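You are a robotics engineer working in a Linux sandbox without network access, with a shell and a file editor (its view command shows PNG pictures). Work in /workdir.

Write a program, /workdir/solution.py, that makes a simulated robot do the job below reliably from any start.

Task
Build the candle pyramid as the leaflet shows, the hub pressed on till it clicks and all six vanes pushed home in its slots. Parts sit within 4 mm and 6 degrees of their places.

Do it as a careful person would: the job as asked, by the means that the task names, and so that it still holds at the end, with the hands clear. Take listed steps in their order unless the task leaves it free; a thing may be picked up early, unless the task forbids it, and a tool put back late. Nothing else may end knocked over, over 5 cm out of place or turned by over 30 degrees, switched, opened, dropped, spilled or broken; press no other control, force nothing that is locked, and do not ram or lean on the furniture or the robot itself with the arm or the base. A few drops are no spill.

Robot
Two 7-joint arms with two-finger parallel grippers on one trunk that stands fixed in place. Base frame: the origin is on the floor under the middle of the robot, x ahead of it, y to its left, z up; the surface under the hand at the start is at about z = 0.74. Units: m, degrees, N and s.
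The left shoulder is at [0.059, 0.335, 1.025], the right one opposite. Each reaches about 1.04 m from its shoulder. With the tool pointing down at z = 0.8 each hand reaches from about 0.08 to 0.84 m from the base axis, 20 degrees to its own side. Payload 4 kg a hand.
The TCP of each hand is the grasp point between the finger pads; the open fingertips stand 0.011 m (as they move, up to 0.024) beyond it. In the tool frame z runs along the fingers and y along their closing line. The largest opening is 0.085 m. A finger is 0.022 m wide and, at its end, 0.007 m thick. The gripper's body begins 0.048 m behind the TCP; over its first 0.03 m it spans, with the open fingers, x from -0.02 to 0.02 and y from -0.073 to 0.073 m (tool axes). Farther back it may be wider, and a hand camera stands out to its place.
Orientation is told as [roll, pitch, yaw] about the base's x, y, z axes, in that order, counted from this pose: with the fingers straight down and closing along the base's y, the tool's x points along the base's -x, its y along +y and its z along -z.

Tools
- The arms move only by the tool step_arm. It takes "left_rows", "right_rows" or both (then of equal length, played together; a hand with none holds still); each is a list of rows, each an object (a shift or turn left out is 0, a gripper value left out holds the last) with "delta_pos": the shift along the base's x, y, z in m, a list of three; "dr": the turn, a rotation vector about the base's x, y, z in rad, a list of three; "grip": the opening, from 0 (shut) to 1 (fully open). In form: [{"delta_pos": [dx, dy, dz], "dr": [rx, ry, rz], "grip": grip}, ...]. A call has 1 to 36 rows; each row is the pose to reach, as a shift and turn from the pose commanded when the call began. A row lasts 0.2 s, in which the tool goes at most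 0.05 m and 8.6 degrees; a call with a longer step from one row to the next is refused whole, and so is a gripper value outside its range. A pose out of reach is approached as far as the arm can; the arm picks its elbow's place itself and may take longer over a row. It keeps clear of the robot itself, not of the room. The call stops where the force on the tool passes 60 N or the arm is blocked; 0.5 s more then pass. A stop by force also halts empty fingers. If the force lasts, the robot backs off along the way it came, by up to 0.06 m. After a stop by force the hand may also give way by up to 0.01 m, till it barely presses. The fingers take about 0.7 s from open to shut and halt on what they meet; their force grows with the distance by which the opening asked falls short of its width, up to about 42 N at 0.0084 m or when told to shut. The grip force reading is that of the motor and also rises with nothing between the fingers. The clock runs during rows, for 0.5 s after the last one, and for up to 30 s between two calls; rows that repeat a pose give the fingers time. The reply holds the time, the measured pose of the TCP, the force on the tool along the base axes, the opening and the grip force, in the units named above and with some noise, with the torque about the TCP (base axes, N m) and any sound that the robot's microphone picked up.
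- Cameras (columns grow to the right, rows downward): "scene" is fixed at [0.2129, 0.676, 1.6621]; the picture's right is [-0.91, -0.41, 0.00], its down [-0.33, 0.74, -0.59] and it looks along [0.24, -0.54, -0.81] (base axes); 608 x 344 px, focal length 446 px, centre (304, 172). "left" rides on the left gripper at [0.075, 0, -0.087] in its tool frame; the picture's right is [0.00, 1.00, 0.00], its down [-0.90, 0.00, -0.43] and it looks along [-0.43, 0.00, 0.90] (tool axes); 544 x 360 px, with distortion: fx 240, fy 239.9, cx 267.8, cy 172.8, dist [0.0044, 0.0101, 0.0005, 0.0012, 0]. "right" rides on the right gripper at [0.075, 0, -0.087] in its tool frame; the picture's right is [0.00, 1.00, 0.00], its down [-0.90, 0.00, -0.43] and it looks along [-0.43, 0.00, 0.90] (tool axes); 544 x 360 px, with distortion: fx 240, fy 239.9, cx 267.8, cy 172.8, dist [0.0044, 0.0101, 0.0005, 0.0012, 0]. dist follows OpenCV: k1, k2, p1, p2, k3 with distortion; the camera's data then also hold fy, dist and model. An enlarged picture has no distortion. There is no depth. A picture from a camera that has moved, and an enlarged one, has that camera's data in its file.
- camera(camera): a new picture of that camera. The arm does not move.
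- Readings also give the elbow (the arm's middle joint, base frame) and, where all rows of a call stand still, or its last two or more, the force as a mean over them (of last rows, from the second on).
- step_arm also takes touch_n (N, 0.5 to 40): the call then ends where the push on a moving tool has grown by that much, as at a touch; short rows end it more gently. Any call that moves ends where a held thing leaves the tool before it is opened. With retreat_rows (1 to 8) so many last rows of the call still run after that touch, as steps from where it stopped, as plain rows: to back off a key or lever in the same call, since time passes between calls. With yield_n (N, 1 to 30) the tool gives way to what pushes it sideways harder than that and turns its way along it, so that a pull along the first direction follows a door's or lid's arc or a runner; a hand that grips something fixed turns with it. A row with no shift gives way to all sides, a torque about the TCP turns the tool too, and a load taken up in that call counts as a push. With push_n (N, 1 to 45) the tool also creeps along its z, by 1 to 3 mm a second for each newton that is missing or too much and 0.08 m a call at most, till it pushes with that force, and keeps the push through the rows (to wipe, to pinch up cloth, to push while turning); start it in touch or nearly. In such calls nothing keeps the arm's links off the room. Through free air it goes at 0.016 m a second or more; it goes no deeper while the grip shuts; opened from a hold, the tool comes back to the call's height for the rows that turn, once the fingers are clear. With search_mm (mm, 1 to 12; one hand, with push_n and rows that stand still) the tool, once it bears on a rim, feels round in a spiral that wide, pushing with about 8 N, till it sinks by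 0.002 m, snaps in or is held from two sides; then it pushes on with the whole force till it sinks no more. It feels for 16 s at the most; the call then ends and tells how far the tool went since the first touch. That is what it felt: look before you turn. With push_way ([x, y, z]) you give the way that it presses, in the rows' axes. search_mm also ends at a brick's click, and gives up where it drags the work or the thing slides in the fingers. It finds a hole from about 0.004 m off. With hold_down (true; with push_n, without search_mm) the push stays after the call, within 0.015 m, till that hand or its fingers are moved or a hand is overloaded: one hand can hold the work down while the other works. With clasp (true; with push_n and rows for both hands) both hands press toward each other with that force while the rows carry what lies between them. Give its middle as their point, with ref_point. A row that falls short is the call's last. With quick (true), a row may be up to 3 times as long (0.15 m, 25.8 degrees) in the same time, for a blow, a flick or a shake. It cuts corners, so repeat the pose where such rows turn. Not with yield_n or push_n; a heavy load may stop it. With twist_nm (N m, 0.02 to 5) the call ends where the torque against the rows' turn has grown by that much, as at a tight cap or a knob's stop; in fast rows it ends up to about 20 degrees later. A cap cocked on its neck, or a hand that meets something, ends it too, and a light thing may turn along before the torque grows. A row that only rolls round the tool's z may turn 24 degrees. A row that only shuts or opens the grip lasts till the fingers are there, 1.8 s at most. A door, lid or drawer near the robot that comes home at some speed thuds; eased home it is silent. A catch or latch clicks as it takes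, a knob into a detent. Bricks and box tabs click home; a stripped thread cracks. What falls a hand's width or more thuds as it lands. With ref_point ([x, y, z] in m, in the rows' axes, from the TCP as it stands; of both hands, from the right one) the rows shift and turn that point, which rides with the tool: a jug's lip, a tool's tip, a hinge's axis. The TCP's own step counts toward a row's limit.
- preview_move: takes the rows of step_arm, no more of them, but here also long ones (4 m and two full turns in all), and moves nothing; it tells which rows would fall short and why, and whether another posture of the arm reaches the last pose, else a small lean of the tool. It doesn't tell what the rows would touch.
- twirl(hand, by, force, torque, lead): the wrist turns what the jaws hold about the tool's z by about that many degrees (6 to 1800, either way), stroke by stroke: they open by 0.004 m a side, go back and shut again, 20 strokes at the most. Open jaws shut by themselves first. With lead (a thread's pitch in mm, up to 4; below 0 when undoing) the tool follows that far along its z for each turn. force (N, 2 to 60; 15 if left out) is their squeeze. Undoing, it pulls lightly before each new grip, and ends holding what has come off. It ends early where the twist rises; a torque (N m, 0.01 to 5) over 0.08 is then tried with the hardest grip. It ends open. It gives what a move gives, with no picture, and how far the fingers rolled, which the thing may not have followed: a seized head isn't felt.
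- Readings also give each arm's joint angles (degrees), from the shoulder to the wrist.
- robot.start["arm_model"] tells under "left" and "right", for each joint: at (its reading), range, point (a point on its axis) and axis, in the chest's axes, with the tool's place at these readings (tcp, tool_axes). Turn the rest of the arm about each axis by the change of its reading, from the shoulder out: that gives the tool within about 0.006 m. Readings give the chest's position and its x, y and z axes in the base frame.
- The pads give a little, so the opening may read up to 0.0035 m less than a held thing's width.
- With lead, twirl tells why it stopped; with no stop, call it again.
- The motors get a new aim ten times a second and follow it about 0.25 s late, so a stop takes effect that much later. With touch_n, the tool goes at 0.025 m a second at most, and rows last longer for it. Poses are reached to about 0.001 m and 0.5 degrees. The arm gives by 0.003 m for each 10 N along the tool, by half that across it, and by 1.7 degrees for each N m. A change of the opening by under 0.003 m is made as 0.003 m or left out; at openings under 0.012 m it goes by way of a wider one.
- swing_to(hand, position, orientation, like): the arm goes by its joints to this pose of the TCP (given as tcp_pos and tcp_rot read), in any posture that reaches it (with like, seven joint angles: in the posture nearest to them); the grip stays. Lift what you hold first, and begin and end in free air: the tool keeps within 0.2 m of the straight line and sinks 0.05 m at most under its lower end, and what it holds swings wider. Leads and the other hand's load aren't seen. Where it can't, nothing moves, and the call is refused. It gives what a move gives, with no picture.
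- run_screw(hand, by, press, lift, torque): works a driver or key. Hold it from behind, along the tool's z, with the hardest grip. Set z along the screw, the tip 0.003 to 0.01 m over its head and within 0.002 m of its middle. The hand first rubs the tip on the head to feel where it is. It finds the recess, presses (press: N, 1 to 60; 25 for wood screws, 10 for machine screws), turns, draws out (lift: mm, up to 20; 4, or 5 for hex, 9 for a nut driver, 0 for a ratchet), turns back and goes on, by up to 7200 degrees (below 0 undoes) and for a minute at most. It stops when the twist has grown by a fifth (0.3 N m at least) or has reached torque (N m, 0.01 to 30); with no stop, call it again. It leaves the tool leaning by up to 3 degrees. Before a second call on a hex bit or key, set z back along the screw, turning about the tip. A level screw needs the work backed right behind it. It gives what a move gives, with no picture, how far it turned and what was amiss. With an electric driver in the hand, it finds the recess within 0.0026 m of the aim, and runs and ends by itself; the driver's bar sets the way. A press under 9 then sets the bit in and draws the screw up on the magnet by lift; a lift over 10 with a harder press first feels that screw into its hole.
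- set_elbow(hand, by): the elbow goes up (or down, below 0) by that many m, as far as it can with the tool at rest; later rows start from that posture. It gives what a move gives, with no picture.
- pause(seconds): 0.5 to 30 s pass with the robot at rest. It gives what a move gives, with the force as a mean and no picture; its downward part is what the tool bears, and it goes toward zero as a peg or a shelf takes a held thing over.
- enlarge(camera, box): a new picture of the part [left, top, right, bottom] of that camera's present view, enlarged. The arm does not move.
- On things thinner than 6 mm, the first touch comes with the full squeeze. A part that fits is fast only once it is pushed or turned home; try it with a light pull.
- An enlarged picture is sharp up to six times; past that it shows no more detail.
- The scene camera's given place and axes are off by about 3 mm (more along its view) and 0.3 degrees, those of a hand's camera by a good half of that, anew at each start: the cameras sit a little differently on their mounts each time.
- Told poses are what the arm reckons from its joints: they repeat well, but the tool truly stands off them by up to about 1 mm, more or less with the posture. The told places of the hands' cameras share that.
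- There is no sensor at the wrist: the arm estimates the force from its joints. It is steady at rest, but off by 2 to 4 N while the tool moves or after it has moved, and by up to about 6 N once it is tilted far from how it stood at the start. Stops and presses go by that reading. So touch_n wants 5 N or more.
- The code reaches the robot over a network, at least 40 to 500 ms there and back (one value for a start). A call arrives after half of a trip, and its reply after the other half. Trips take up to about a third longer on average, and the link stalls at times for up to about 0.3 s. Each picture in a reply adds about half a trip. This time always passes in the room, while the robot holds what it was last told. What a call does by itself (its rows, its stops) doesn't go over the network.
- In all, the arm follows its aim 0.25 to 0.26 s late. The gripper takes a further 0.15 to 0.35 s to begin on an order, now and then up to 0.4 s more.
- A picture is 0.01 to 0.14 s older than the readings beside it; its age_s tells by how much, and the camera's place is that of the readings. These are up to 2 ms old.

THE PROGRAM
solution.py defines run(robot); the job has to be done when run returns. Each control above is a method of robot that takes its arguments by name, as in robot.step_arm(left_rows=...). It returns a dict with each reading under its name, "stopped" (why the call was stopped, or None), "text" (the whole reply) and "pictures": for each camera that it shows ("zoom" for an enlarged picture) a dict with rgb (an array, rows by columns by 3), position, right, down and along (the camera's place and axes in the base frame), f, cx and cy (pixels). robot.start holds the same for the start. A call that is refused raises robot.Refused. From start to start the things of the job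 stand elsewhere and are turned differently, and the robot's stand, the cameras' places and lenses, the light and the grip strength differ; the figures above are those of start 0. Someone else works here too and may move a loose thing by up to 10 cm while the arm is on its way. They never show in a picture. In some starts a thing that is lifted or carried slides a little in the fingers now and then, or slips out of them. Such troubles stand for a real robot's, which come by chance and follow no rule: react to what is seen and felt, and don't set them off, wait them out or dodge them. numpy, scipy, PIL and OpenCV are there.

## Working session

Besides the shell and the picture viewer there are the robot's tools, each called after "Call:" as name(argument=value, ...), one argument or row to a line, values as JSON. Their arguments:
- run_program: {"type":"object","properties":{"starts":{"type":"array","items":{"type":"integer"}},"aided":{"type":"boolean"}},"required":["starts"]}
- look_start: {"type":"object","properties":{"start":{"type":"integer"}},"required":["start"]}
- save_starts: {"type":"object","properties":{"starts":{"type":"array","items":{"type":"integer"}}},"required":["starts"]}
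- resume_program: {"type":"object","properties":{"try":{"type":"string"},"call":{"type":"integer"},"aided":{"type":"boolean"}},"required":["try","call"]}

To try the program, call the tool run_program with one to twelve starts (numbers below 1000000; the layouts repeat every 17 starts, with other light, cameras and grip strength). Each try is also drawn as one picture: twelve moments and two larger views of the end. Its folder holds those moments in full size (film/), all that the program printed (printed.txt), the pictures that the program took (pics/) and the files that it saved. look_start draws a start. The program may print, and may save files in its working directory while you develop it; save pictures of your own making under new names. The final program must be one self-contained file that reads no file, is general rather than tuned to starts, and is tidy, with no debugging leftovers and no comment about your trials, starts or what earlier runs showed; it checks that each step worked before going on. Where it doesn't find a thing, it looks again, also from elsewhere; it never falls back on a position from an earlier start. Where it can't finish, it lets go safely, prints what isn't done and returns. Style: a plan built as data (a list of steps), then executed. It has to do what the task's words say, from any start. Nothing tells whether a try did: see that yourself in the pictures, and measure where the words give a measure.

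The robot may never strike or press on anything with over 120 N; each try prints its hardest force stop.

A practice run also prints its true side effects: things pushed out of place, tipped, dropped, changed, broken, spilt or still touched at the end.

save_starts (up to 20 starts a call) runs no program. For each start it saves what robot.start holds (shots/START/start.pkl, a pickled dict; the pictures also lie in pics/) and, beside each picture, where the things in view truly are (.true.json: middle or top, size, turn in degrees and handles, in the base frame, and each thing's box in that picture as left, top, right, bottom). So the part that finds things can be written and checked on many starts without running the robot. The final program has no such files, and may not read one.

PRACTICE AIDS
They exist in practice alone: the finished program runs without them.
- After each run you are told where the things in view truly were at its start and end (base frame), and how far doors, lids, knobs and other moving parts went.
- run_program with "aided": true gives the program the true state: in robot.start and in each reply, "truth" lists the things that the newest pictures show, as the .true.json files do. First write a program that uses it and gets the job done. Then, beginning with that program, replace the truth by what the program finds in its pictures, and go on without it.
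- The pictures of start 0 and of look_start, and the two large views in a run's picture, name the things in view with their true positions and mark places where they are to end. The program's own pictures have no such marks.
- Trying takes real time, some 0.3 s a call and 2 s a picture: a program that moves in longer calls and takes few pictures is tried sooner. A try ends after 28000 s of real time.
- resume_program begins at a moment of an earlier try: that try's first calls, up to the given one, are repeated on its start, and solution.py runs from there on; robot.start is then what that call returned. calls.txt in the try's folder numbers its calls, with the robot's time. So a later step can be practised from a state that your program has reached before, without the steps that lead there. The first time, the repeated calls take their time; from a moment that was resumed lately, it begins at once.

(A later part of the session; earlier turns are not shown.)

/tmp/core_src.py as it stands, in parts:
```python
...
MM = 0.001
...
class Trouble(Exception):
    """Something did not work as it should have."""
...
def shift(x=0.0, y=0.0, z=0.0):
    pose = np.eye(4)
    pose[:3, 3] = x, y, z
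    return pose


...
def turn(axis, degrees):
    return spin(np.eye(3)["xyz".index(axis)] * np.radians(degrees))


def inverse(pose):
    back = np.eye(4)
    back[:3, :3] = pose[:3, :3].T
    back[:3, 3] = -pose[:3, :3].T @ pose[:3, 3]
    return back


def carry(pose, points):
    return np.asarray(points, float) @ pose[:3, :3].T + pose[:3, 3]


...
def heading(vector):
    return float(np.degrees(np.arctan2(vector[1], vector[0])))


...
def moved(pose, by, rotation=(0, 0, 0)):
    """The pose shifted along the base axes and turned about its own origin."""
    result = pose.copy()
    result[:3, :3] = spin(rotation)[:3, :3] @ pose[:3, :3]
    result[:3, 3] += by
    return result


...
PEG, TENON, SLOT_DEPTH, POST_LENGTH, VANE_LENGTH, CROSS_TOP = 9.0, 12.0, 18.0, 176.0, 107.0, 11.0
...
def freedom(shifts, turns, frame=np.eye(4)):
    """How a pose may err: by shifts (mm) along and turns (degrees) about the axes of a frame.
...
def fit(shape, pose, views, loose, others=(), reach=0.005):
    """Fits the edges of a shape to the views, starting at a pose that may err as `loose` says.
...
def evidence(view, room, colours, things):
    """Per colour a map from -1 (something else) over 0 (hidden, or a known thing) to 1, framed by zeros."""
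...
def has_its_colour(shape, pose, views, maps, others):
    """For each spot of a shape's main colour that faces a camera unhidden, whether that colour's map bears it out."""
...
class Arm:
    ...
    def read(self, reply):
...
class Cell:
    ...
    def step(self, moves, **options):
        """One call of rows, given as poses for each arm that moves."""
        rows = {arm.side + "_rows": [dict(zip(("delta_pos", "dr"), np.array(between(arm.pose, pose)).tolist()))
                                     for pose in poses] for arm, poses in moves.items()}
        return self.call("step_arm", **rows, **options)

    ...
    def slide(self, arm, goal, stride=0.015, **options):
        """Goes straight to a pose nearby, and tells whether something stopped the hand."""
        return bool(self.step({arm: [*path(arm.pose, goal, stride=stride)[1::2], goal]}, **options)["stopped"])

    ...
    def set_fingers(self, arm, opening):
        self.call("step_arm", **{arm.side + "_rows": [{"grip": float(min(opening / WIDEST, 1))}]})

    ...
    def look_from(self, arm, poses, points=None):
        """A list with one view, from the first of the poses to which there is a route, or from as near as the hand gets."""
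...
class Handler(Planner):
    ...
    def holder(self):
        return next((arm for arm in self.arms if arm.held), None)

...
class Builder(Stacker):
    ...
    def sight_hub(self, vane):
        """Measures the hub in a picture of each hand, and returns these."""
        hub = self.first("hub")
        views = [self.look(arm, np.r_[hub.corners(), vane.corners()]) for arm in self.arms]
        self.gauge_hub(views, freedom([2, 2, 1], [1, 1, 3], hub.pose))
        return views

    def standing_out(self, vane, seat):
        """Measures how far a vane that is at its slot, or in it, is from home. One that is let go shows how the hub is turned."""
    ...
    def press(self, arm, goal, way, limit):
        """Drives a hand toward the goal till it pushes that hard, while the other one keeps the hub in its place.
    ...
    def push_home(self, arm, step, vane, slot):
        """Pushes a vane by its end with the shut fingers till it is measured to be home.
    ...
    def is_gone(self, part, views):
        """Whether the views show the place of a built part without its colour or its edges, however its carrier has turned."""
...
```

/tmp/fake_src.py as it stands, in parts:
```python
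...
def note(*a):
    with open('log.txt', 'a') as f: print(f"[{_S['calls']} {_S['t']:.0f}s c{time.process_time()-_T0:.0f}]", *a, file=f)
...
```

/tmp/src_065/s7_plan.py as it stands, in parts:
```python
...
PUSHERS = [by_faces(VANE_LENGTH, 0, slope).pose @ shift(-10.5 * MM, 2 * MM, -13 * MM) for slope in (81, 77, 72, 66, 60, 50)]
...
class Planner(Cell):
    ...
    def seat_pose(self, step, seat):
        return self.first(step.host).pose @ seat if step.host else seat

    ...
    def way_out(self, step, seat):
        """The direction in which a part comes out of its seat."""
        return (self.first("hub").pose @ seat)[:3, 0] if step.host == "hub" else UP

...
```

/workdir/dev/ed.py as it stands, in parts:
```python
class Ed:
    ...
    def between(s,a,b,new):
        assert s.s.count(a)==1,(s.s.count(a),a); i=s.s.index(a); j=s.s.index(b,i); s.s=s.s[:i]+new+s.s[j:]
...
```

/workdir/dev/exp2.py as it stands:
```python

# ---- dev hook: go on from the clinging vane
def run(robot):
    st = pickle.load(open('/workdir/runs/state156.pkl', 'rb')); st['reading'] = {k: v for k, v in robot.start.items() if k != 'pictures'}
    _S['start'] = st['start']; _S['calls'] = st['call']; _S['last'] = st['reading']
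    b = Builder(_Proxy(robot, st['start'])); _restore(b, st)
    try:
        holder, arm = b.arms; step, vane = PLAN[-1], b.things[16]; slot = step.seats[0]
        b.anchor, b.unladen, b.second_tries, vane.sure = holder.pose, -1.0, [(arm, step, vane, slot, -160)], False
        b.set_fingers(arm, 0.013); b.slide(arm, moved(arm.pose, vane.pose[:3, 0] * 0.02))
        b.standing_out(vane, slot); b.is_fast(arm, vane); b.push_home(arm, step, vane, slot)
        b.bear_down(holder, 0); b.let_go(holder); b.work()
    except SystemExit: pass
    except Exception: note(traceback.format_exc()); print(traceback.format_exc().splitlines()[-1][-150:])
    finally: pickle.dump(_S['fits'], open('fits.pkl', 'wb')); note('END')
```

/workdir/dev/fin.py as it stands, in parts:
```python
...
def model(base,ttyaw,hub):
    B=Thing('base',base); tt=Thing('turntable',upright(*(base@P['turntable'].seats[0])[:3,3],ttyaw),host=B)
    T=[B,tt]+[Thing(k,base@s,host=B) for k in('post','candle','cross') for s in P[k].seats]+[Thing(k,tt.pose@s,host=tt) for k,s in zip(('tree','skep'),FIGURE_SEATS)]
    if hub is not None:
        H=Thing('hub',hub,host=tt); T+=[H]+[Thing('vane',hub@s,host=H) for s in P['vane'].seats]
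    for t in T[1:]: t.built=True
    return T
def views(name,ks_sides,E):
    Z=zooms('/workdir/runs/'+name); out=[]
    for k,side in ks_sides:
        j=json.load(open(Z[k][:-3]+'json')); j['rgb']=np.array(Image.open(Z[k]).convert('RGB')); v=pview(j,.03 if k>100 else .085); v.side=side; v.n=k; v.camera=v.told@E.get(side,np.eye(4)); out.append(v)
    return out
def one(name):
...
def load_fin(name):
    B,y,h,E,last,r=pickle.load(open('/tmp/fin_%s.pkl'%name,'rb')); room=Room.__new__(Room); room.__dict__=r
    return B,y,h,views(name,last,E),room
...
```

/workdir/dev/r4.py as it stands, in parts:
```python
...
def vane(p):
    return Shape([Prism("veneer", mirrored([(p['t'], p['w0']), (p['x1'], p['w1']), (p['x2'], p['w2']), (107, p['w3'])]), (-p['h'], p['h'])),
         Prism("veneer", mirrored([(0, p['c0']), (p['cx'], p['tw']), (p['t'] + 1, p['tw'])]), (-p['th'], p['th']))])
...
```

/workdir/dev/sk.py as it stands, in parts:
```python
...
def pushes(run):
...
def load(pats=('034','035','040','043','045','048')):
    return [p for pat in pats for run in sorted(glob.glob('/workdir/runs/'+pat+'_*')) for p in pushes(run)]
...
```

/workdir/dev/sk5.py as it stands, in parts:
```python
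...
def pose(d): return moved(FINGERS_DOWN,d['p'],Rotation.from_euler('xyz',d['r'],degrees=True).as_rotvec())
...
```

View /workdir/pics/m169.png

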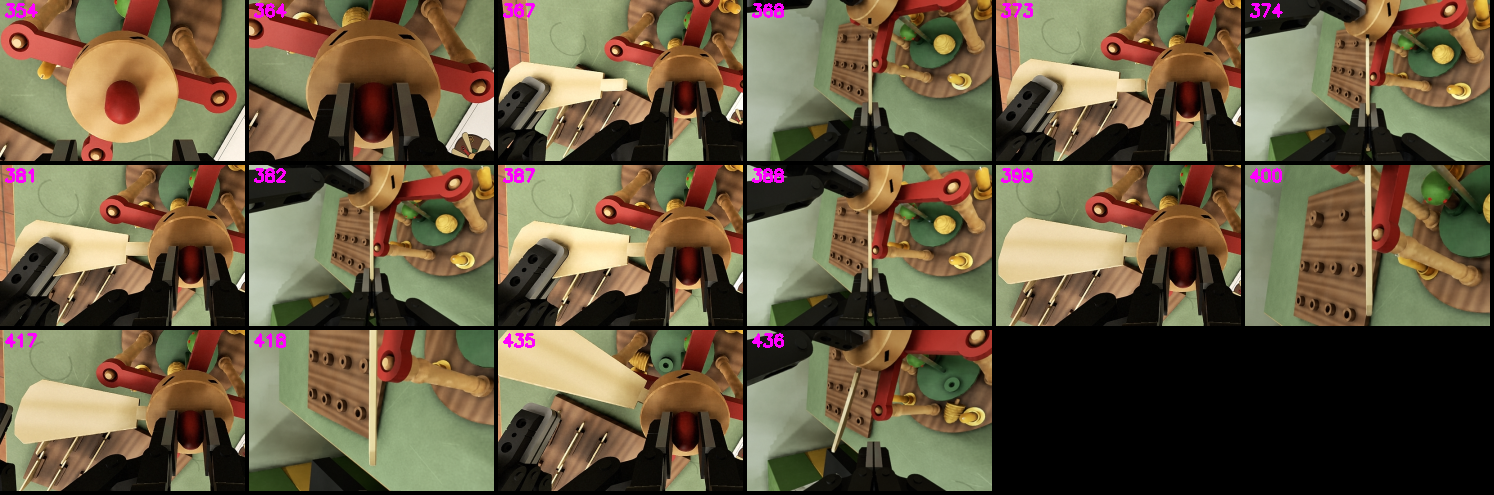

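View /workdir/pics/m162.png

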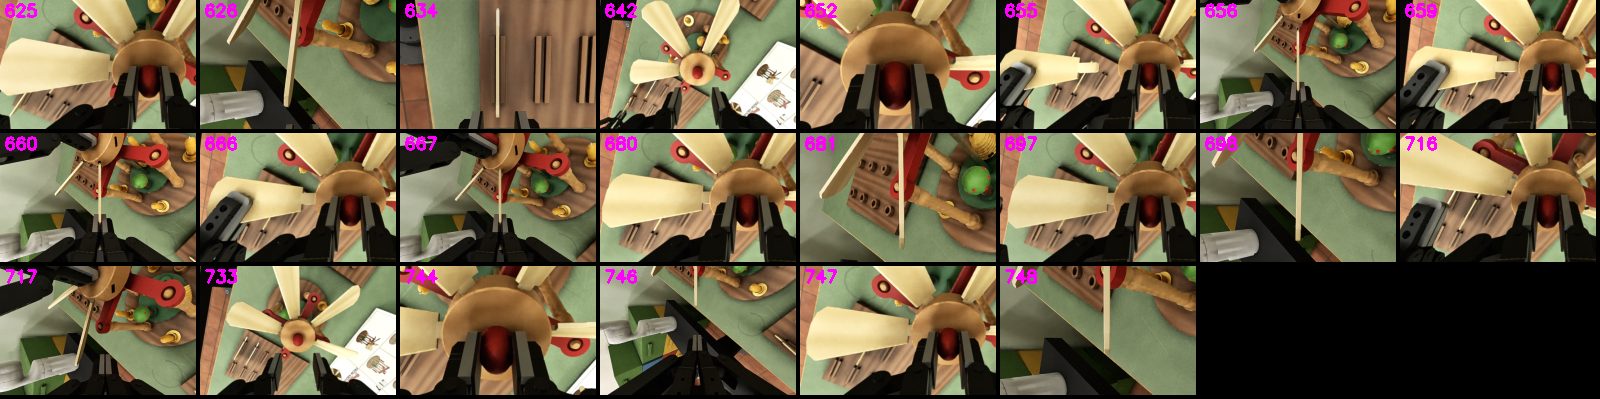

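View /workdir/pics/m167.png

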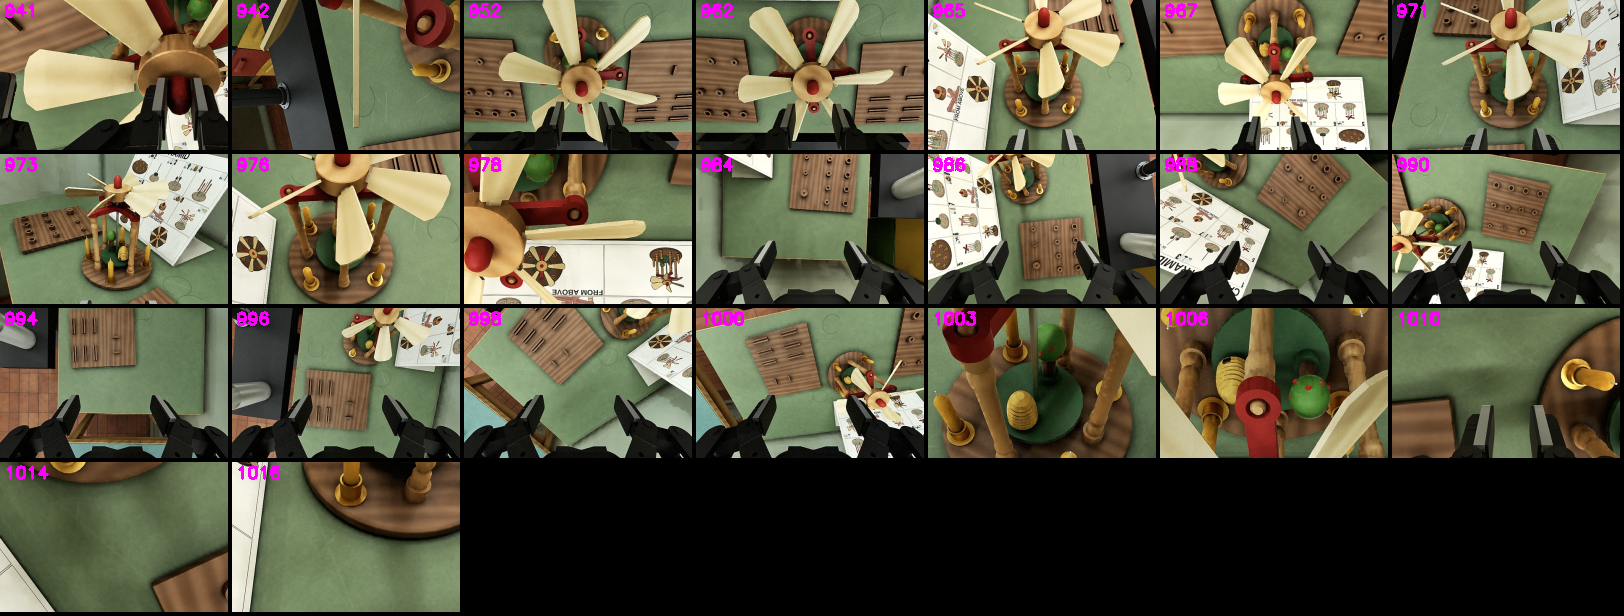

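View /workdir/pics/m.png

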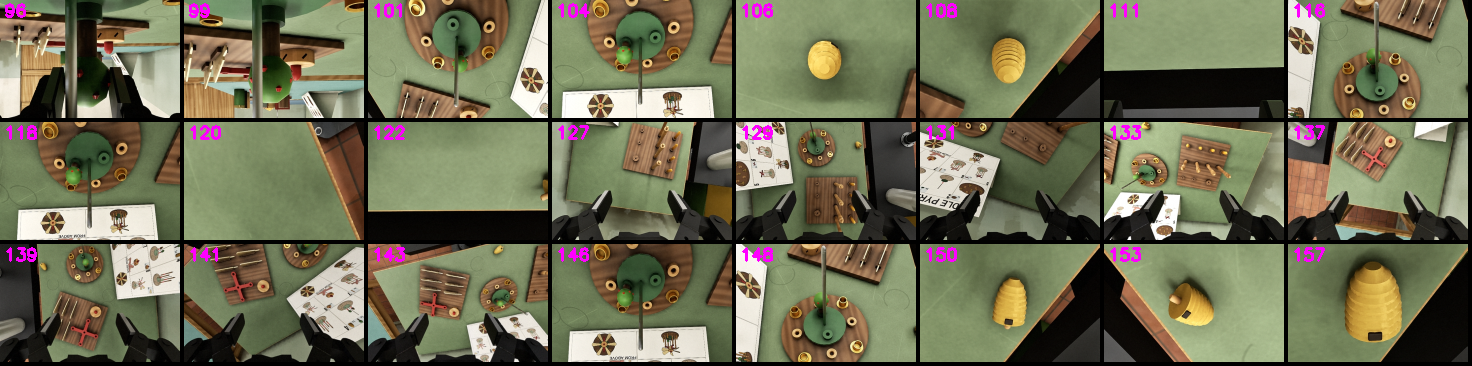

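```bash
cd /workdir/dev && python3 - <<'EOF'
from ed import Ed
with Ed('s7') as r:
    r("(33, 41, 41, 44, 41, 45, 45, 45)","(12, 12, 16, 16, 20, 20, 26, 32)")
with Ed('s8') as r:
    r('''            if vane.built and (not self.second_tries or self.is_gone(vane, views)):
                self.things.remove(vane)
                self.second_tries = []
''','')
    r('''            self.look_from(arm, vane.pose @ shift(0.04) @ PUSHERS)
''','''            self.look_from(arm, vane.pose @ shift(0.04) @ PUSHERS)
            if self.is_gone(vane, self.sight_hub(vane)):
                self.things.remove(vane)
                self.second_tries = []
                raise Trouble("a vane has fallen out of its slot")
''')
    r('''def flat_between(''','''def wiggle(vane, seat):
    """Shifts that lead the end of a drooping vane onto the line of its slot, and twice round that."""
    droop = carry(inverse(seat) @ vane, [VANE_LENGTH * MM, 0, 0]) * [0, 1, 1]
    return [seat[:3, :3] @ (3 * MM * np.sin(np.pi * share) * turn("x", 720 * share)[:3, 2] - droop * min(4 * share, 1))
            for share in np.linspace(0, 1, 25)[1:]]


def flat_between(''')
    r('''    def press(self, arm, goal, way, limit):''','''    def press(self, arm, goal, way, limit, shifts=()):''')
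    r('''        The pushing hand yields to a force from the side. Returns the push that was reached.
''','''        The pushing hand yields to a force from the side. Once at the limit, it runs through the shifts, if any, and pushes on.
        Returns the push that was reached.
''')
    r('''            if left < 0.001 or push > limit:
''','''            if left < 0.001 or (push > limit and not shifts):
''')
    r('''            if self.step({hand: [aim] * 2 for hand, aim in aims.items()})["stopped"]:
''','''            rows = {hand: [aim] * 2 for hand, aim in aims.items()}
            if push > limit:
                rows = {arm: [moved(arm.pose, by) for by in shifts], holder: [holder.pose] * len(shifts)}
                goal, shifts = moved(goal, shifts[-1]), ()
                note("WIGGLE")
            if self.step(rows)["stopped"]:
''')
    r('''            for hand, aim in aims.items():
                given[hand] += np.concatenate(between(hand.pose, aim))
''','''            for hand, poses in rows.items():
                given[hand] += np.concatenate(between(hand.pose, poses[-1]))
''')
    r('''        The fingers open before they leave the end, which may cling to their soft pads.
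''','''        A vane jams unless it is straight, and a hard push that skids off shakes the figures down, so it is wiggled under a light one.
        The fingers open before they leave the end, which may cling to their soft pads.
''')
    r('''                push = self.press(arm, moved(arm.pose, -vane.pose[:3, 0] * (left + 0.022)), -vane.pose[:3, 0], force)
                if push > 12:
''','''                out, shifts = self.way_out(step, slot), wiggle(vane.pose, self.seat_pose(step, slot))
                borne = self.press(arm, moved(arm.pose, -out * (left + 0.02)), -out, force, shifts) > 0.7 * force
                if borne:
''')
    r('''                self.slide(arm, moved(arm.pose, vane.pose[:3, 0] * 0.02))
''','''                self.slide(arm, moved(arm.pose, out * 0.02))
''')
    r("if push > 22 and (left","if borne and (left")
    r("# A vane that firm pushes move no farther","# A vane that pushes move no farther")
EOF
grep -n "def way_out" -A4 ../src/s7_plan.py; python3 - <<'EOF'
s=open('/workdir/dev/exp2.py').read()
a=s.index("        b.standing_out(vane, slot); b.is_fast"); e=s.index("    except SystemExit")
s=s[:a]+'''        b.standing_out(vane, slot)
        for far in (6, 4.5, 9, 3.5):
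            pinch, out = vane.pose @ PUSHERS[0] @ shift(13 * MM, -2 * MM), vane.pose[:3, 0]; note('CYCLE', far)
            b.slide(arm, pinch, stride=0.008); b.set_fingers(arm, 0)
            W = [vane.pose[:3, :3] @ (1.5 * MM * np.sin(np.pi * s) * turn('x', 720 * s)[:3, 2]) + out * far * MM * min(3 * s, 1) for s in np.linspace(0, 1, 13)[1:]]
            b.step({arm: [moved(arm.pose, w) for w in W]}); b.set_fingers(arm, 0.013); b.slide(arm, moved(pinch, out * 0.04))
            b.push_home(arm, step._replace(pushes=step.pushes[:3]), vane, slot); b.set_fingers(arm, 0.013)
'''+s[e:]
open('/workdir/dev/exp3.py','w').write(s)
EOF
cat > f167.py <<'EOF'
import fin
from fin import *
_z=fin.zooms; fin.zooms=lambda r:{k:v for k,v in _z(r).items() if k<=973}
one('065_start167'); fin.zooms=_z
B,y,h,E,last,r=pickle.load(open('/tmp/fin_065_start167.pkl','rb')); B,y,h,W,room=load_fin('065_start167'); T=model(B,y,h)
for V in (W,views('065_start167',[(976,'right'),(978,'right')],E)):
    M=[evidence(v,room,['veneer'],())[0] for v in V]; o=[]
    for t in T:
        if t.kind=='vane':
            O=[q for q in T if q is not t]; f=has_its_colour(t.shape,t.pose,V,M,O); m=fit(t.shape,t.pose,V,freedom([2]*3,[2]*3,t.pose),O,.007)
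            o.append('%.0f: %.2f/%d e%.2f/%d'%(heading(t.pose[:3,0]),np.mean(f or [0]),len(f),m.quality,m.count))
    print(' | '.join(o))
EOF
timeout 60 python3 f167.py; cd ..; python3 build.py extra=dev/exp3.py
```

```text
224:    def way_out(self, step, seat):
225-        """The direction in which a part comes out of its seat."""
226-        return (self.first("hub").pose @ seat)[:3, 0] if step.host == "hub" else UP
227-
228-    def placements(self, arm, step, grasp, seats, things):
065_start167 base q 0.43 [ 0.5239 -0.0259] vane q 0.43 tree q 0.74 off 0.6
35: 0.95/331 e0.61/202 | 95: 0.95/425 e0.68/223 | 155: 0.92/447 e0.73/279 | -145: 0.80/656 e0.75/279 | -85: 0.90/1060 e0.67/260 | -25: 0.94/925 e0.69/211
35: 0.81/54 e0.63/203 | 95: 0.89/387 e0.44/358 | 155: 0.92/437 e0.62/153 | -145: 1.00/17 e1.00/28 | -85: 0.00/0 e0.00/0 | -25: 0.58/12 e0.58/49
2727 lines
```

Call:
resume_program(
  try="055_start156",
  call=593,
)

```text
start 156: the program ran to its end; ended at 1142 s after 95 calls; force stops 0; side effects: advent hub is still touched; picture: runs/066_start156/film.png
truly, at the start (base frame, m): pyramid base middle [0.495, 0.006, 0.758], turned -77.0 degrees; pyramid turntable middle [0.473, 0.504, 0.844], turned -161.0 degrees; skep figure middle [0.261, 0.115, 0.762], turned -126.0 degrees; apple tree figure middle [0.555, 0.347, 0.767], turned -42.0 degrees; turned post middle [0.419, 0.419, 0.844], turned -94.0 degrees; beeswax candle middle [0.334, 0.425, 0.79], turned -94.0 degrees; turned post middle [0.414, 0.355, 0.844], turned -94.0 degrees; beeswax candle middle [0.329, 0.361, 0.79], turned -94.0 degrees; turned post middle [0.409, 0.291, 0.844], turned -94.0 degrees; beeswax candle middle [0.325, 0.297, 0.79], turned -94.0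 degrees; turned post middle [0.405, 0.227, 0.844], turned -94.0 degrees; beeswax candle middle [0.32, 0.233, 0.79], turned -94.0 degrees; pyramid cross middle [0.465, -0.389, 0.77], turned -113.0 degrees; pyramid vane middle [0.415, -0.257, 0.771], turned -113.0 degrees; pyramid vane middle [0.366, -0.373, 0.771], turned -113.0 degrees; pyramid vane middle [0.371, -0.239, 0.771], turned -113.0 degrees
truly, at the end (base frame, m): pyramid base middle [0.497, 0.006, 0.758], turned -77.0 degrees; pyramid turntable middle [0.499, 0.006, 0.862], turned -31.0 degrees; skep figure middle [0.472, 0.022, 0.805], turned 72.0 degrees; turned post middle [0.564, 0.022, 0.845], turned -76.0 degrees; beeswax candle middle [0.544, 0.082, 0.793], turned -31.0 degrees; turned post middle [0.482, 0.072, 0.845], turned -77.0 degrees; beeswax candle middle [0.45, -0.07, 0.793], turned 133.0 degrees; turned post middle [0.431, -0.01, 0.845], turned -77.0 degrees; beeswax candle middle [0.421, 0.053, 0.793], turned 163.0 degrees; turned post middle [0.513, -0.06, 0.845], turned -47.0 degrees; pyramid cross middle [0.498, 0.006, 0.926], turned -77.0 degrees; pyramid vane middle [0.502, 0.072, 0.96], turned 88.0 degrees; pyramid vane middle [0.443, 0.041, 0.961], turned 148.0 degrees; pyramid vane middle [0.441, -0.026, 0.961], turned -152.0 degrees; pyramid vane middle [0.323, -0.354, 0.771], turned -113.0 degrees; pyramid vane middle [0.328, -0.221, 0.771], turned -113.0 degrees
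```

```bash
cd /workdir; cp dev/solution_049.py solution.py; grep -E "CYCLE|WIGGLE|vane rel|TROUBLE|press|Error" $(ls -d runs/06*_start156 | tail -1)/log.txt | awk '/ press /{if($7>3)printf "%s:%.0f(%.0f) ",$5,$7,$10;next}/WIGGLE/{printf "W ";next}{print "\n" $0}' | grep . | cut -c1-170
```

```text
[597 1017s c1] vane rel [-0.22 -0.26 -0.13] [ 1.01 -0.4   0.4 ] 0.78 yaw -159.0
[597 1017s c1] CYCLE 6
[604 1027s c1] vane rel [5.75 0.25 0.47] [ 1.1   1.65 -1.66] 0.68 yaw -158.6
11.1:5(1) 11.3:11(2) 10.9:15(3) W 11.3:14(4) 
[620 1048s c3] vane rel [-0.   -0.15  0.02] [ 1.15  0.17 -0.17] 0.70 yaw -150.4
[621 1050s c3] CYCLE 4.5
[628 1060s c4] vane rel [3.51 0.99 0.5 ] [-0.1   1.77 -1.74] 0.78 yaw -150.4
19.4:8(2) 19.0:14(3) W 14.1:6(1) 13.9:8(1) 13.9:14(1) 
[642 1079s c4] vane rel [ 0.33  0.21 -0.39] [ 0.44  0.21 -0.21] 0.67 yaw -150.1
[643 1081s c4] CYCLE 9
[650 1089s c5] vane rel [10.81  1.46 -0.3 ] [ 0.77  4.56 -4.57] 0.52 yaw -152.9
23.2:3(1) 23.4:9(4) 22.9:14(4) W 17.5:5(2) 17.0:10(4) 17.7:12(4) 
[665 1110s c6] vane rel [ 0.04  0.06 -0.26] [ 1.1   0.13 -0.13] 0.70 yaw -152.0
[666 1111s c6] CYCLE 3.5
[673 1120s c7] vane rel [ 3.51  0.25 -0.1 ] [ 0.31  1.14 -1.12] 0.74 yaw -152.2
16.8:4(2) 17.1:7(2) 16.3:13(2) W 13.6:10(1) 13.3:13(2) 
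[687 1140s c7] vane rel [ 0.37 -0.05 -0.32] [ 0.67  0.15 -0.15] 0.66 yaw -152.0
```

```bash
cd /workdir; ls src; grep -n "def is_gone" -A32 src/s8_job.py; grep -n "def look_over" -A60 src/s8_job.py; grep -n "def is_gone" -A25 /tmp/src_055/s8_job.py
```

```text
s1_geometry.py
s2_shapes.py
s3_fit.py
s4_search.py
s5_arms.py
s6_cell.py
s7_plan.py
s8_job.py
627:    def is_gone(self, part, views):
628-        """Whether the views show the place of a built part without its colour or its edges, however its carrier has turned."""
629-        axis, maps = part.host.pose, [evidence(view, self.room, [part.shape.solids[0].colour], ())[0] for view in views]
630-        for yaw in sorted(range(-20, 21, 4), key=abs) if part.host.kind != "base" else (0,):
631-            pose = axis @ turn("z", yaw) @ inverse(axis) @ part.pose
632-            found = has_its_colour(part.shape, pose, views, maps, self.without(part))
633-            if len(found) < 20 or np.mean(found) > 0.35:
634-                match = fit(part.shape, pose, views, freedom([2] * 3, [2] * 3, pose), self.without(part), 0.007)
635-                if match.count < 60 or match.quality > 0.27:
636-                    return False
637-        return True
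638-
639-    # ---- the whole job
640-
641-    def to_do(self):
642-        """The steps of the plan that are not done."""
643-        built = collections.Counter(thing.kind for thing in self.things if thing.built)
644-        return [step for k, step in enumerate(PLAN) if [other.kind for other in PLAN[:k]].count(step.kind) >= built[step.kind]]
645-
646-    def is_open(self, step):
647-        """Whether the hands can still get at the step's seats."""
648-        return not any(step.kind in later.closes_in and later.kind not in [left.kind for left in self.to_do()] for later in PLAN)
649-
650-    def stage(self):
651-        return self.surveyed, len(self.to_do())
652-
653-    def take_stock(self):
654-        """Looks for the base or a tray that may have been moved, and for the parts that have gone astray."""
655-        missing = collections.Counter(step.kind for step in PLAN) - collections.Counter(thing.kind for thing in self.things)
656-        doubtful = [thing for thing in self.things if thing.kind in FURNITURE and not thing.sure]
657-        views = self.overview() if missing or doubtful else []
658-        for thing in doubtful:
659-            self.locate(thing, views)
609:    def look_over(self, kinds):
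610-        """Checks from all round that the parts of these kinds still sit where they were built in."""
611-        fence, views = Thing("fence", self.first("base").pose, Shape([Lathe("wood", [(0, 125), (250, 145)])])), []
612-        for arm in self.arms:
613-            self.park(arm)
614-        self.things.append(fence)
615-        try:
616-            for arm in self.arms:
617-                views = self.peer(arm, fence, 0, self.peer(arm, fence, 0, views))
618-                self.park(arm)
619-        finally:
620-            self.things.remove(fence)
621-        self.measure(self.first("turntable"), views, self.play_of(self.first("turntable")))
622-        for part in [thing for thing in self.things if thing.kind in kinds and thing.built and views]:
623-            if self.is_gone(part, views) and self.is_gone(part, self.look_round(part, 0.02)):
624-                self.things.remove(part)
625-                raise Trouble(f"a {part.kind} has left its seat")
626-
627-    def is_gone(self, part, views):
628-        """Whether the views show the place of a built part without its colour or its edges, however its carrier has turned."""
629-        axis, maps = part.host.pose, [evidence(view, self.room, [part.shape.solids[0].colour], ())[0] for view in views]
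630-        for yaw in sorted(range(-20, 21, 4), key=abs) if part.host.kind != "base" else (0,):
631-            pose = axis @ turn("z", yaw) @ inverse(axis) @ part.pose
632-            found = has_its_colour(part.shape, pose, views, maps, self.without(part))
633-            if len(found) < 20 or np.mean(found) > 0.35:
634-                match = fit(part.shape, pose, views, freedom([2] * 3, [2] * 3, pose), self.without(part), 0.007)
635-                if match.count < 60 or match.quality > 0.27:
636-                    return False
637-        return True
638-
639-    # ---- the whole job
640-
641-    def to_do(self):
642-        """The steps of the plan that are not done."""
643-        built = collections.Counter(thing.kind for thing in self.things if thing.built)
644-        return [step for k, step in enumerate(PLAN) if [other.kind for other in PLAN[:k]].count(step.kind) >= built[step.kind]]
645-
646-    def is_open(self, step):
647-        """Whether the hands can still get at the step's seats."""
648-        return not any(step.kind in later.closes_in and later.kind not in [left.kind for left in self.to_do()] for later in PLAN)
649-
650-    def stage(self):
651-        return self.surveyed, len(self.to_do())
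652-
653-    def take_stock(self):
654-        """Looks for the base or a tray that may have been moved, and for the parts that have gone astray."""
655-        missing = collections.Counter(step.kind for step in PLAN) - collections.Counter(thing.kind for thing in self.things)
656-        doubtful = [thing for thing in self.things if thing.kind in FURNITURE and not thing.sure]
657-        views = self.overview() if missing or doubtful else []
658-        for thing in doubtful:
659-            self.locate(thing, views)
660-        for kind in missing.elements():
661-            self.spot(kind, views)
662-
663-    def give_up_on(self, part):
664-        """A part that slipped out close to where it was picked up is looked for there first; else it is struck from the model."""
665-        if part.origin is not None and length((part.pose - part.origin)[:3, 3]) < 0.06:
666-            part.pose, part.sure, part.origin = part.origin, False, None
667-        else:
668-            self.things.remove(part)
669-
601:    def is_gone(self, part, views):
602-        """Whether the views show the place of a built part without it, however its carrier has turned."""
603-        axis, maps = part.host.pose, [evidence(view, self.room, [part.shape.solids[0].colour], ())[0] for view in views]
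604-        for yaw in sorted(range(-20, 21, 4), key=abs) if part.host.kind != "base" else (0,):
605-            found = has_its_colour(part.shape, axis @ turn("z", yaw) @ inverse(axis) @ part.pose, views, maps, self.without(part))
606-            note("audit", part.kind, yaw, sum(found), len(found))
607-            if len(found) < 20 or np.mean(found) > 0.35:
608-                return False
609-        return True
610-
611-    # ---- the whole job
612-
613-    def to_do(self):
614-        """The steps of the plan that are not done."""
615-        built = collections.Counter(thing.kind for thing in self.things if thing.built)
616-        return [step for k, step in enumerate(PLAN) if [other.kind for other in PLAN[:k]].count(step.kind) >= built[step.kind]]
617-
618-    def is_open(self, step):
619-        """Whether the hands can still get at the step's seats."""
620-        return not any(step.kind in later.closes_in and later.kind not in [left.kind for left in self.to_do()] for later in PLAN)
621-
622-    def stage(self):
623-        return self.surveyed, len(self.to_do())
624-
625-    def take_stock(self):
626-        """Looks for the base or a tray that may have been moved, and for the parts that have gone astray."""
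```

```bash
cd /workdir; sed -n 380,608p src/s8_job.py; sed -n 669,760p src/s8_job.py
```

```text
        slots = (np.arange(len(yaws))[:, None] + [round((heading(vane.pose[:3, 0]) - first) / 6) for vane in vanes]) % len(yaws)
        best = np.argmax(worth[slots].sum(axis=1) - np.minimum(abs(yaws), 60) / 12)
        return yaws[best] + np.average(errors[slots[best]], weights=worth[slots[best]].clip(0.01))

    def turn_rotor_to(self, pose):
        """Moves the hub in the model, and turns the turntable along."""
        hub, turntable = self.first("hub"), self.first("turntable")
        self.relocate(turntable, turntable.pose @ turn("z", heading(pose[:3, 0]) - heading(hub.pose[:3, 0])))
        self.relocate(hub, pose)

    def take_knob(self, arm, hold):
        """Brings the open fingers round the hub's knob."""
        hub = self.first("hub")
        offset = hold[:3, 3] - hub.pose[:3, 3]
        self.set_fingers(arm, KNOB + ROOM_TO_GRASP)
        self.travel(arm, backed(hold, 0.06))
        self.gauge_rotor(arm)
        hold = moved(hold, hub.pose[:3, 3] + offset - hold[:3, 3])
        self.slide(arm, backed(hold, 0.03))
        if self.slide(arm, hold, touch_n=8) and (arm.pose - hold)[2, 3] > 0.003:
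            raise Trouble("something is in the way of the fingers at the hub")

    def turn_rotor(self, arm, degrees):
        """Turns the hub by its knob, stroke by stroke, and leaves the open fingers as they stood."""
        hub, rest, strokes = self.first("hub"), arm.pose, int(np.ceil(abs(degrees) / 65)) * (abs(degrees) > 3)
        axis = shift(*hub.pose[:3, 3])

        def arc(first, last):
            yaws = np.linspace(first, last, int(abs(last - first) / 6.5) + 2)[1:]
            return [axis @ turn("z", yaw) @ inverse(axis) @ rest for yaw in yaws]

        yaw, stroke = 0, degrees / max(strokes, 1)
        first = -stroke if arm.follow(arm.joints, arc(0, -stroke)) else 0
        for _ in range(strokes):
            self.step({arm: arc(yaw, first)})
            self.set_fingers(arm, KNOB - 0.003)
            self.step({arm: arc(first, first + stroke)})
            self.turn_rotor_to(hub.pose @ turn("z", stroke))
            self.set_fingers(arm, KNOB + ROOM_TO_LET_GO)
            yaw = first + stroke
        self.step({arm: arc(yaw, 0)})

    def sight_hub(self, vane):
        """Measures the hub in a picture of each hand, and returns these."""
        hub = self.first("hub")
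        views = [self.look(arm, np.r_[hub.corners(), vane.corners()]) for arm in self.arms]
        self.gauge_hub(views, freedom([2, 2, 1], [1, 1, 3], hub.pose))
        return views

    def standing_out(self, vane, seat):
        """Measures how far a vane that is at its slot, or in it, is from home. One that is let go shows how the hub is turned."""
        views, hub, best = self.sight_hub(vane), self.first("hub"), None
        for yaw in (0, -5, 5, -10, 10, -15, 15) if vane.built else (0,):
            for out in (0, 6, 12, 18) if not best or best.quality < WELL_SEEN else ():
                pose = hub.pose @ turn("z", yaw) @ seat @ shift(out * MM)
                match = fit(vane.shape, pose, views, freedom([2.5, 1, 1], [2, 3, 3], pose @ shift(0.01)), self.without(vane), 0.01)
                best = match if not best or match.quality > best.quality else best
        if best.quality < SEEN:
            raise Trouble("the vane is not at its slot")
        if vane.built:
            self.turn_rotor_to(hub.pose @ turn("z", heading(best.pose[:3, 0]) - heading((hub.pose @ seat)[:3, 0])))
        self.relocate(vane, best.pose)
        note("vane rel", (inverse(hub.pose @ seat) @ vane.pose)[:3, 3] / MM, np.degrees(between(np.eye(4), inverse(hub.pose @ seat) @ vane.pose)[1]), "%.2f" % best.quality, "yaw %.1f" % heading(hub.pose[:3, 0]))
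        return (inverse(hub.pose @ seat) @ vane.pose)[0, 3]

    def strayed(self, holder):
        """How far to the side the hand on the hub is from where it took hold."""
        return (holder.pose - self.anchor)[:3, 3] * [1, 1, 0]

    def bear_down(self, holder, force):
        """Has the hand on the hub press down that hard."""
        for _ in range(3):
            missing = np.clip(force - (holder.force[2] - self.unladen), -20, 20)
            if abs(missing) > 5:
                self.step({holder: [moved(holder.pose, -UP * missing * 0.45 * MM * share) for share in (0.25, 0.5, 0.75, 1)]})

    def press(self, arm, goal, way, limit, shifts=()):
        """Drives a hand toward the goal till it pushes that hard, while the other one keeps the hub in its place.

        Both arms give under the push, so they are steered against that, and are then let back together.
        The pushing hand yields to a force from the side. Once at the limit, it runs through the shifts, if any, and pushes on.
        Returns the push that was reached.
        """
        holder, calm = self.other(arm), arm.force
        rest, given = holder.pose, {hand: np.zeros(6) for hand in self.arms}
        for _ in range(30):
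            target, strayed = moved(goal, (holder.pose - rest)[:3, 3]), self.strayed(holder)
            left, push = (target - arm.pose)[:3, 3] @ way, (calm - arm.force) @ way
            note("press", "%.1f mm %.1f N" % (left / MM, push), "side %.1f" % length(np.cross(calm - arm.force, way)), "hub", strayed / MM, "down %.0f" % (holder.force[2] - self.unladen))
            if left < 0.001 or (push > limit and not shifts):
                break
            side, stride = arm.force - calm + push * way, min(left, 0.003)
            back = strayed * (length(strayed) > 0.0007) + way * stride / 2 * (push > 5)
            aims = {arm: moved(target, unit(side) * 0.0005 * max(length(side) - 2.5, 0) - way * (left - stride)),
                    holder: moved(rest, (holder.pose - rest)[:3, 3] - back) if length(back) else holder.pose}
            rows = {hand: [aim] * 2 for hand, aim in aims.items()}
            if push > limit:
                rows = {arm: [moved(arm.pose, by) for by in shifts], holder: [holder.pose] * len(shifts)}
                goal, shifts = moved(goal, shifts[-1]), ()
                note("WIGGLE")
            if self.step(rows)["stopped"]:
                given = {hand: np.zeros(6) for hand in self.arms}
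                break
            for hand, poses in rows.items():
                given[hand] += np.concatenate(between(hand.pose, poses[-1]))
        if push > 4 or length(self.strayed(holder)) > 0.003:
            back = np.r_[self.strayed(holder), 0, 0, 0]
            self.step({hand: [moved(hand.pose, *np.split(-(given[hand] + back) * share, 2)) for share in np.linspace(0.2, 1, 5)]
                       for hand in self.arms})
        note("eased", arm.force - calm, holder.force, (holder.pose - self.anchor)[:3, 3] / MM)
        self.bear_down(holder, BEARING_DOWN)
        return push

    def find_slot(self, arm, step, seat):
        """Feels for the slot with the held vane under a light push, and returns how far from home it is then."""
        vane, out = arm.held, self.way_out(step, seat)
        try:
            for aside in self.aside + PROBES:
                front = seat @ shift(step.depth + 0.0025, 0, aside)
                for _ in range(3):
                    if length((vane.pose - self.seat_pose(step, front))[:3, 3]) > 0.0008:
                        self.steer(arm, self.seat_pose(step, front) @ inverse(arm.grip))
                        self.find_in_hand(arm, self.sight_hub(vane))
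                note("TRY", aside / MM, (inverse(self.seat_pose(step, seat)) @ vane.pose)[:3, 3] / MM)
                for force in (10, 19):
                    self.press(arm, self.seat_pose(step, front) @ shift(-0.011) @ inverse(arm.grip), -out, force)
                    self.check_hold(arm)
                    left = self.standing_out(vane, seat)
                    if left < step.depth - 0.005:
                        self.aside = (self.aside + (inverse(self.seat_pose(step, seat)) @ vane.pose)[2, 3]) / 2 + 0.1 * MM
                        return left
                    if left > step.depth - 0.002:
                        break
            raise Trouble("the vane does not go into its slot")
        except Trouble:
            self.slide(arm, moved(arm.pose, out * 0.025))
            raise

    def push_home(self, arm, step, vane, slot):
        """Pushes a vane by its end with the shut fingers till it is measured to be home.

        A vane jams unless it is straight, and a hard push that skids off shakes the figures down, so it is wiggled under a light one.
        The fingers open before they leave the end, which may cling to their soft pads.
        """
        try:
            left = self.standing_out(vane, slot)
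            for attempt, force in enumerate(step.pushes):
                self.shut_empty(arm)
                route = self.route(arm, *vane.pose @ shift(0.008) @ [*np.roll(PUSHERS[:3], -attempt, axis=0), *PUSHERS[3:]])
                if not route:
                    break
                self.play(arm, route)
                out, shifts = self.way_out(step, slot), wiggle(vane.pose, self.seat_pose(step, slot))
                borne = self.press(arm, moved(arm.pose, -out * (left + 0.02)), -out, force, shifts) > 0.7 * force
                if borne:
                    self.set_fingers(arm, GRASPS["vane"][0].width + ROOM_TO_LET_GO)
                self.slide(arm, moved(arm.pose, out * 0.02))
                before, left = left, self.standing_out(vane, slot)
                if borne and (left < 0.0005 or (attempt and before - 0.0004 < left < HOME)):
                    break
        finally:
            vane.pose = self.seat_pose(step, slot)
        if left < HOME:
            vane.sure, self.second_tries = True, []

    @contextlib.contextmanager
    def hub_held(self, holder, step, slots, station):
        """Has a hand turn the nearest of the slots to the station's heading and hold the hub, and gives that slot."""
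        hub = self.first("hub")
        self.take_knob(holder, self.on_knob(holder, [station + 90])[1])
        turns = [(wrapped(station - heading(self.way_out(step, slot))), slot) for slot in slots]
        degrees, slot = min(turns, key=lambda option: abs(option[0]))
        self.turn_rotor(holder, degrees)
        self.set_fingers(holder, 0)
        self.unladen = holder.force[2]
        try:
            self.bear_down(holder, BEARING_DOWN)
            self.anchor = holder.pose
            self.gauge_hub([self.look(holder, hub.corners())], freedom([1.5, 1.5, 0.5], [0.5, 0.5, 3], hub.pose))
            yield slot
        finally:
            self.bear_down(holder, 0)
            self.let_go(holder)

    def slot_in(self, arm, step):
        """One hand holds the hub, while the other pushes its vane in as far as the grip bears, and then home."""
        vane, way = arm.held, self.onward(arm, step)
        if not way:
            raise Trouble("there is no free way for the vane")
        if arm.sign * arm.pose[1, 3] < 0:
            self.park(arm)
        station = heading(self.way_out(step, way[0]))
        with self.hub_held(self.other(arm), step, self.free_seats(step), station) as slot:
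            seat = self.bring(arm, step, [slot @ own for own in SYMMETRIES["vane"]], self.without(vane),
                              lambda *_: self.find_in_hand(arm, self.sight_hub(vane)))
            arm.grip = arm.grip @ inverse(seat) @ slot
            vane.pose = arm.pose @ arm.grip
            left, out = self.find_slot(arm, step, slot), self.way_out(step, slot)
            self.press(arm, moved(arm.pose, -out * (left + 0.004)), -out, 29)
            arm.held, vane.host, vane.built, vane.sure, vane.pose = None, self.first("hub"), True, False, self.seat_pose(step, slot)
            self.second_tries = [(arm, step, vane, slot, station + off) for off in (-12, 12, 0)]
            self.set_fingers(arm, arm.width + ROOM_TO_LET_GO)
            self.slide(arm, moved(arm.pose, out * (VANE_LENGTH * MM + 0.048 - (arm.pose - vane.pose)[:3, 3] @ out)))
            self.push_home(arm, step, vane, slot)

    def push_again(self, arm, step, vane, slot, station):
        """Takes up a vane that is in its slot, but was not seen to get home."""
        self.take_stock()
        self.park(arm)
        self.shut_empty(arm)
        with self.hub_held(self.other(arm), step, [slot], station):
            self.look_from(arm, vane.pose @ shift(0.04) @ PUSHERS)
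            if self.is_gone(vane, self.sight_hub(vane)):
                self.things.remove(vane)
                self.second_tries = []
                raise Trouble("a vane has fallen out of its slot")
            self.push_home(arm, step, vane, slot)

    def line_up(self):
        """Turns the finished rotor till the figures stand in line with two posts, as the leaflet shows them."""
        holds = {arm: self.on_knob(arm, range(0, 360, 30)) for arm in self.arms}
        arm = min(holds, key=lambda arm: holds[arm][0])
        self.park(self.other(arm))
        self.park(arm)
        self.take_knob(arm, holds[arm][1])
        self.turn_rotor(arm, wrapped(heading(self.first("base").pose[:3, 0]) - heading(self.first("turntable").pose[:3, 0]), 90))
        self.let_go(arm)
        self.gauge_rotor(arm)


    def recover(self, wanted):
        """Takes note of a lost part and takes both hands out of the way.

        A held part is laid down unless it is of the wanted kind, and also if its grasp keeps giving trouble.
        """
        for arm in self.arms:
            if arm.held:
                self.set_fingers(arm, 0)
                if arm.opening < EMPTY or self.other(arm).held:
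                    part, arm.held = arm.held, None
                    if self.other(arm).held is not part:
                        self.give_up_on(part)
        for arm in sorted(self.arms, key=lambda arm: bool(arm.held)):
            arm.setbacks += 1
            if arm.held and (arm.held.kind != wanted or arm.setbacks > 3):
                self.set_down(arm)
            elif not arm.held and arm.opening < WIDEST - 0.02:
                self.set_fingers(arm, arm.opening + ROOM_TO_LET_GO)
            self.park(arm)

    def carry_out(self, step):
        self.take_stock()
        if step.host == "turntable":
            self.true_up(self.first("turntable"))
        if step.closes_in and not self.holder():
            self.look_over(step.closes_in)
        arm = self.holder() or self.fetch(step)
        if not self.onward(arm, step):
            arm = self.hand_over(arm, step)
        (self.slot_in if step.host == "hub" else self.build_in)(arm, step)

    def work(self):
        """Works through the plan till it is done, or till one step has failed too often."""
        failures, trouble = collections.Counter(), None
        while failures[self.stage()] < PATIENCE:
            steps, stage = list(filter(self.is_open, self.to_do())), self.stage()
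            self.failures = failures[stage]
            try:
                if trouble:
                    self.recover(steps[0].kind if steps else None)
                trouble = None
                if not self.surveyed:
                    self.survey()
                elif self.second_tries:
                    self.push_again(*self.second_tries.pop())
                elif steps:
                    self.carry_out(steps[0])
                else:
                    self.take_stock()
                    self.line_up()
                    self.look_over(("tree", "skep", "candle", "vane"))
                    return
            except Trouble as latest:
                trouble = latest
                failures[stage] += 1
        print(f"Given up: {trouble}.")

    def finish(self):
        """Leaves the hands empty and clear."""
        for _ in range(3):
            with contextlib.suppress(Trouble):
                return self.recover(None)


def run(robot):
    builder = Builder(robot)
    builder.work()
    builder.finish()
    left = collections.Counter(step.kind for step in builder.to_do())
    flaws = builder.flaws + ["a vane's last millimetres" for thing in builder.things if thing.built and not thing.sure]
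    if left or flaws:
        print("Not done:", ", ".join([f"{count} x {kind}" for kind, count in left.items()] + flaws))
```

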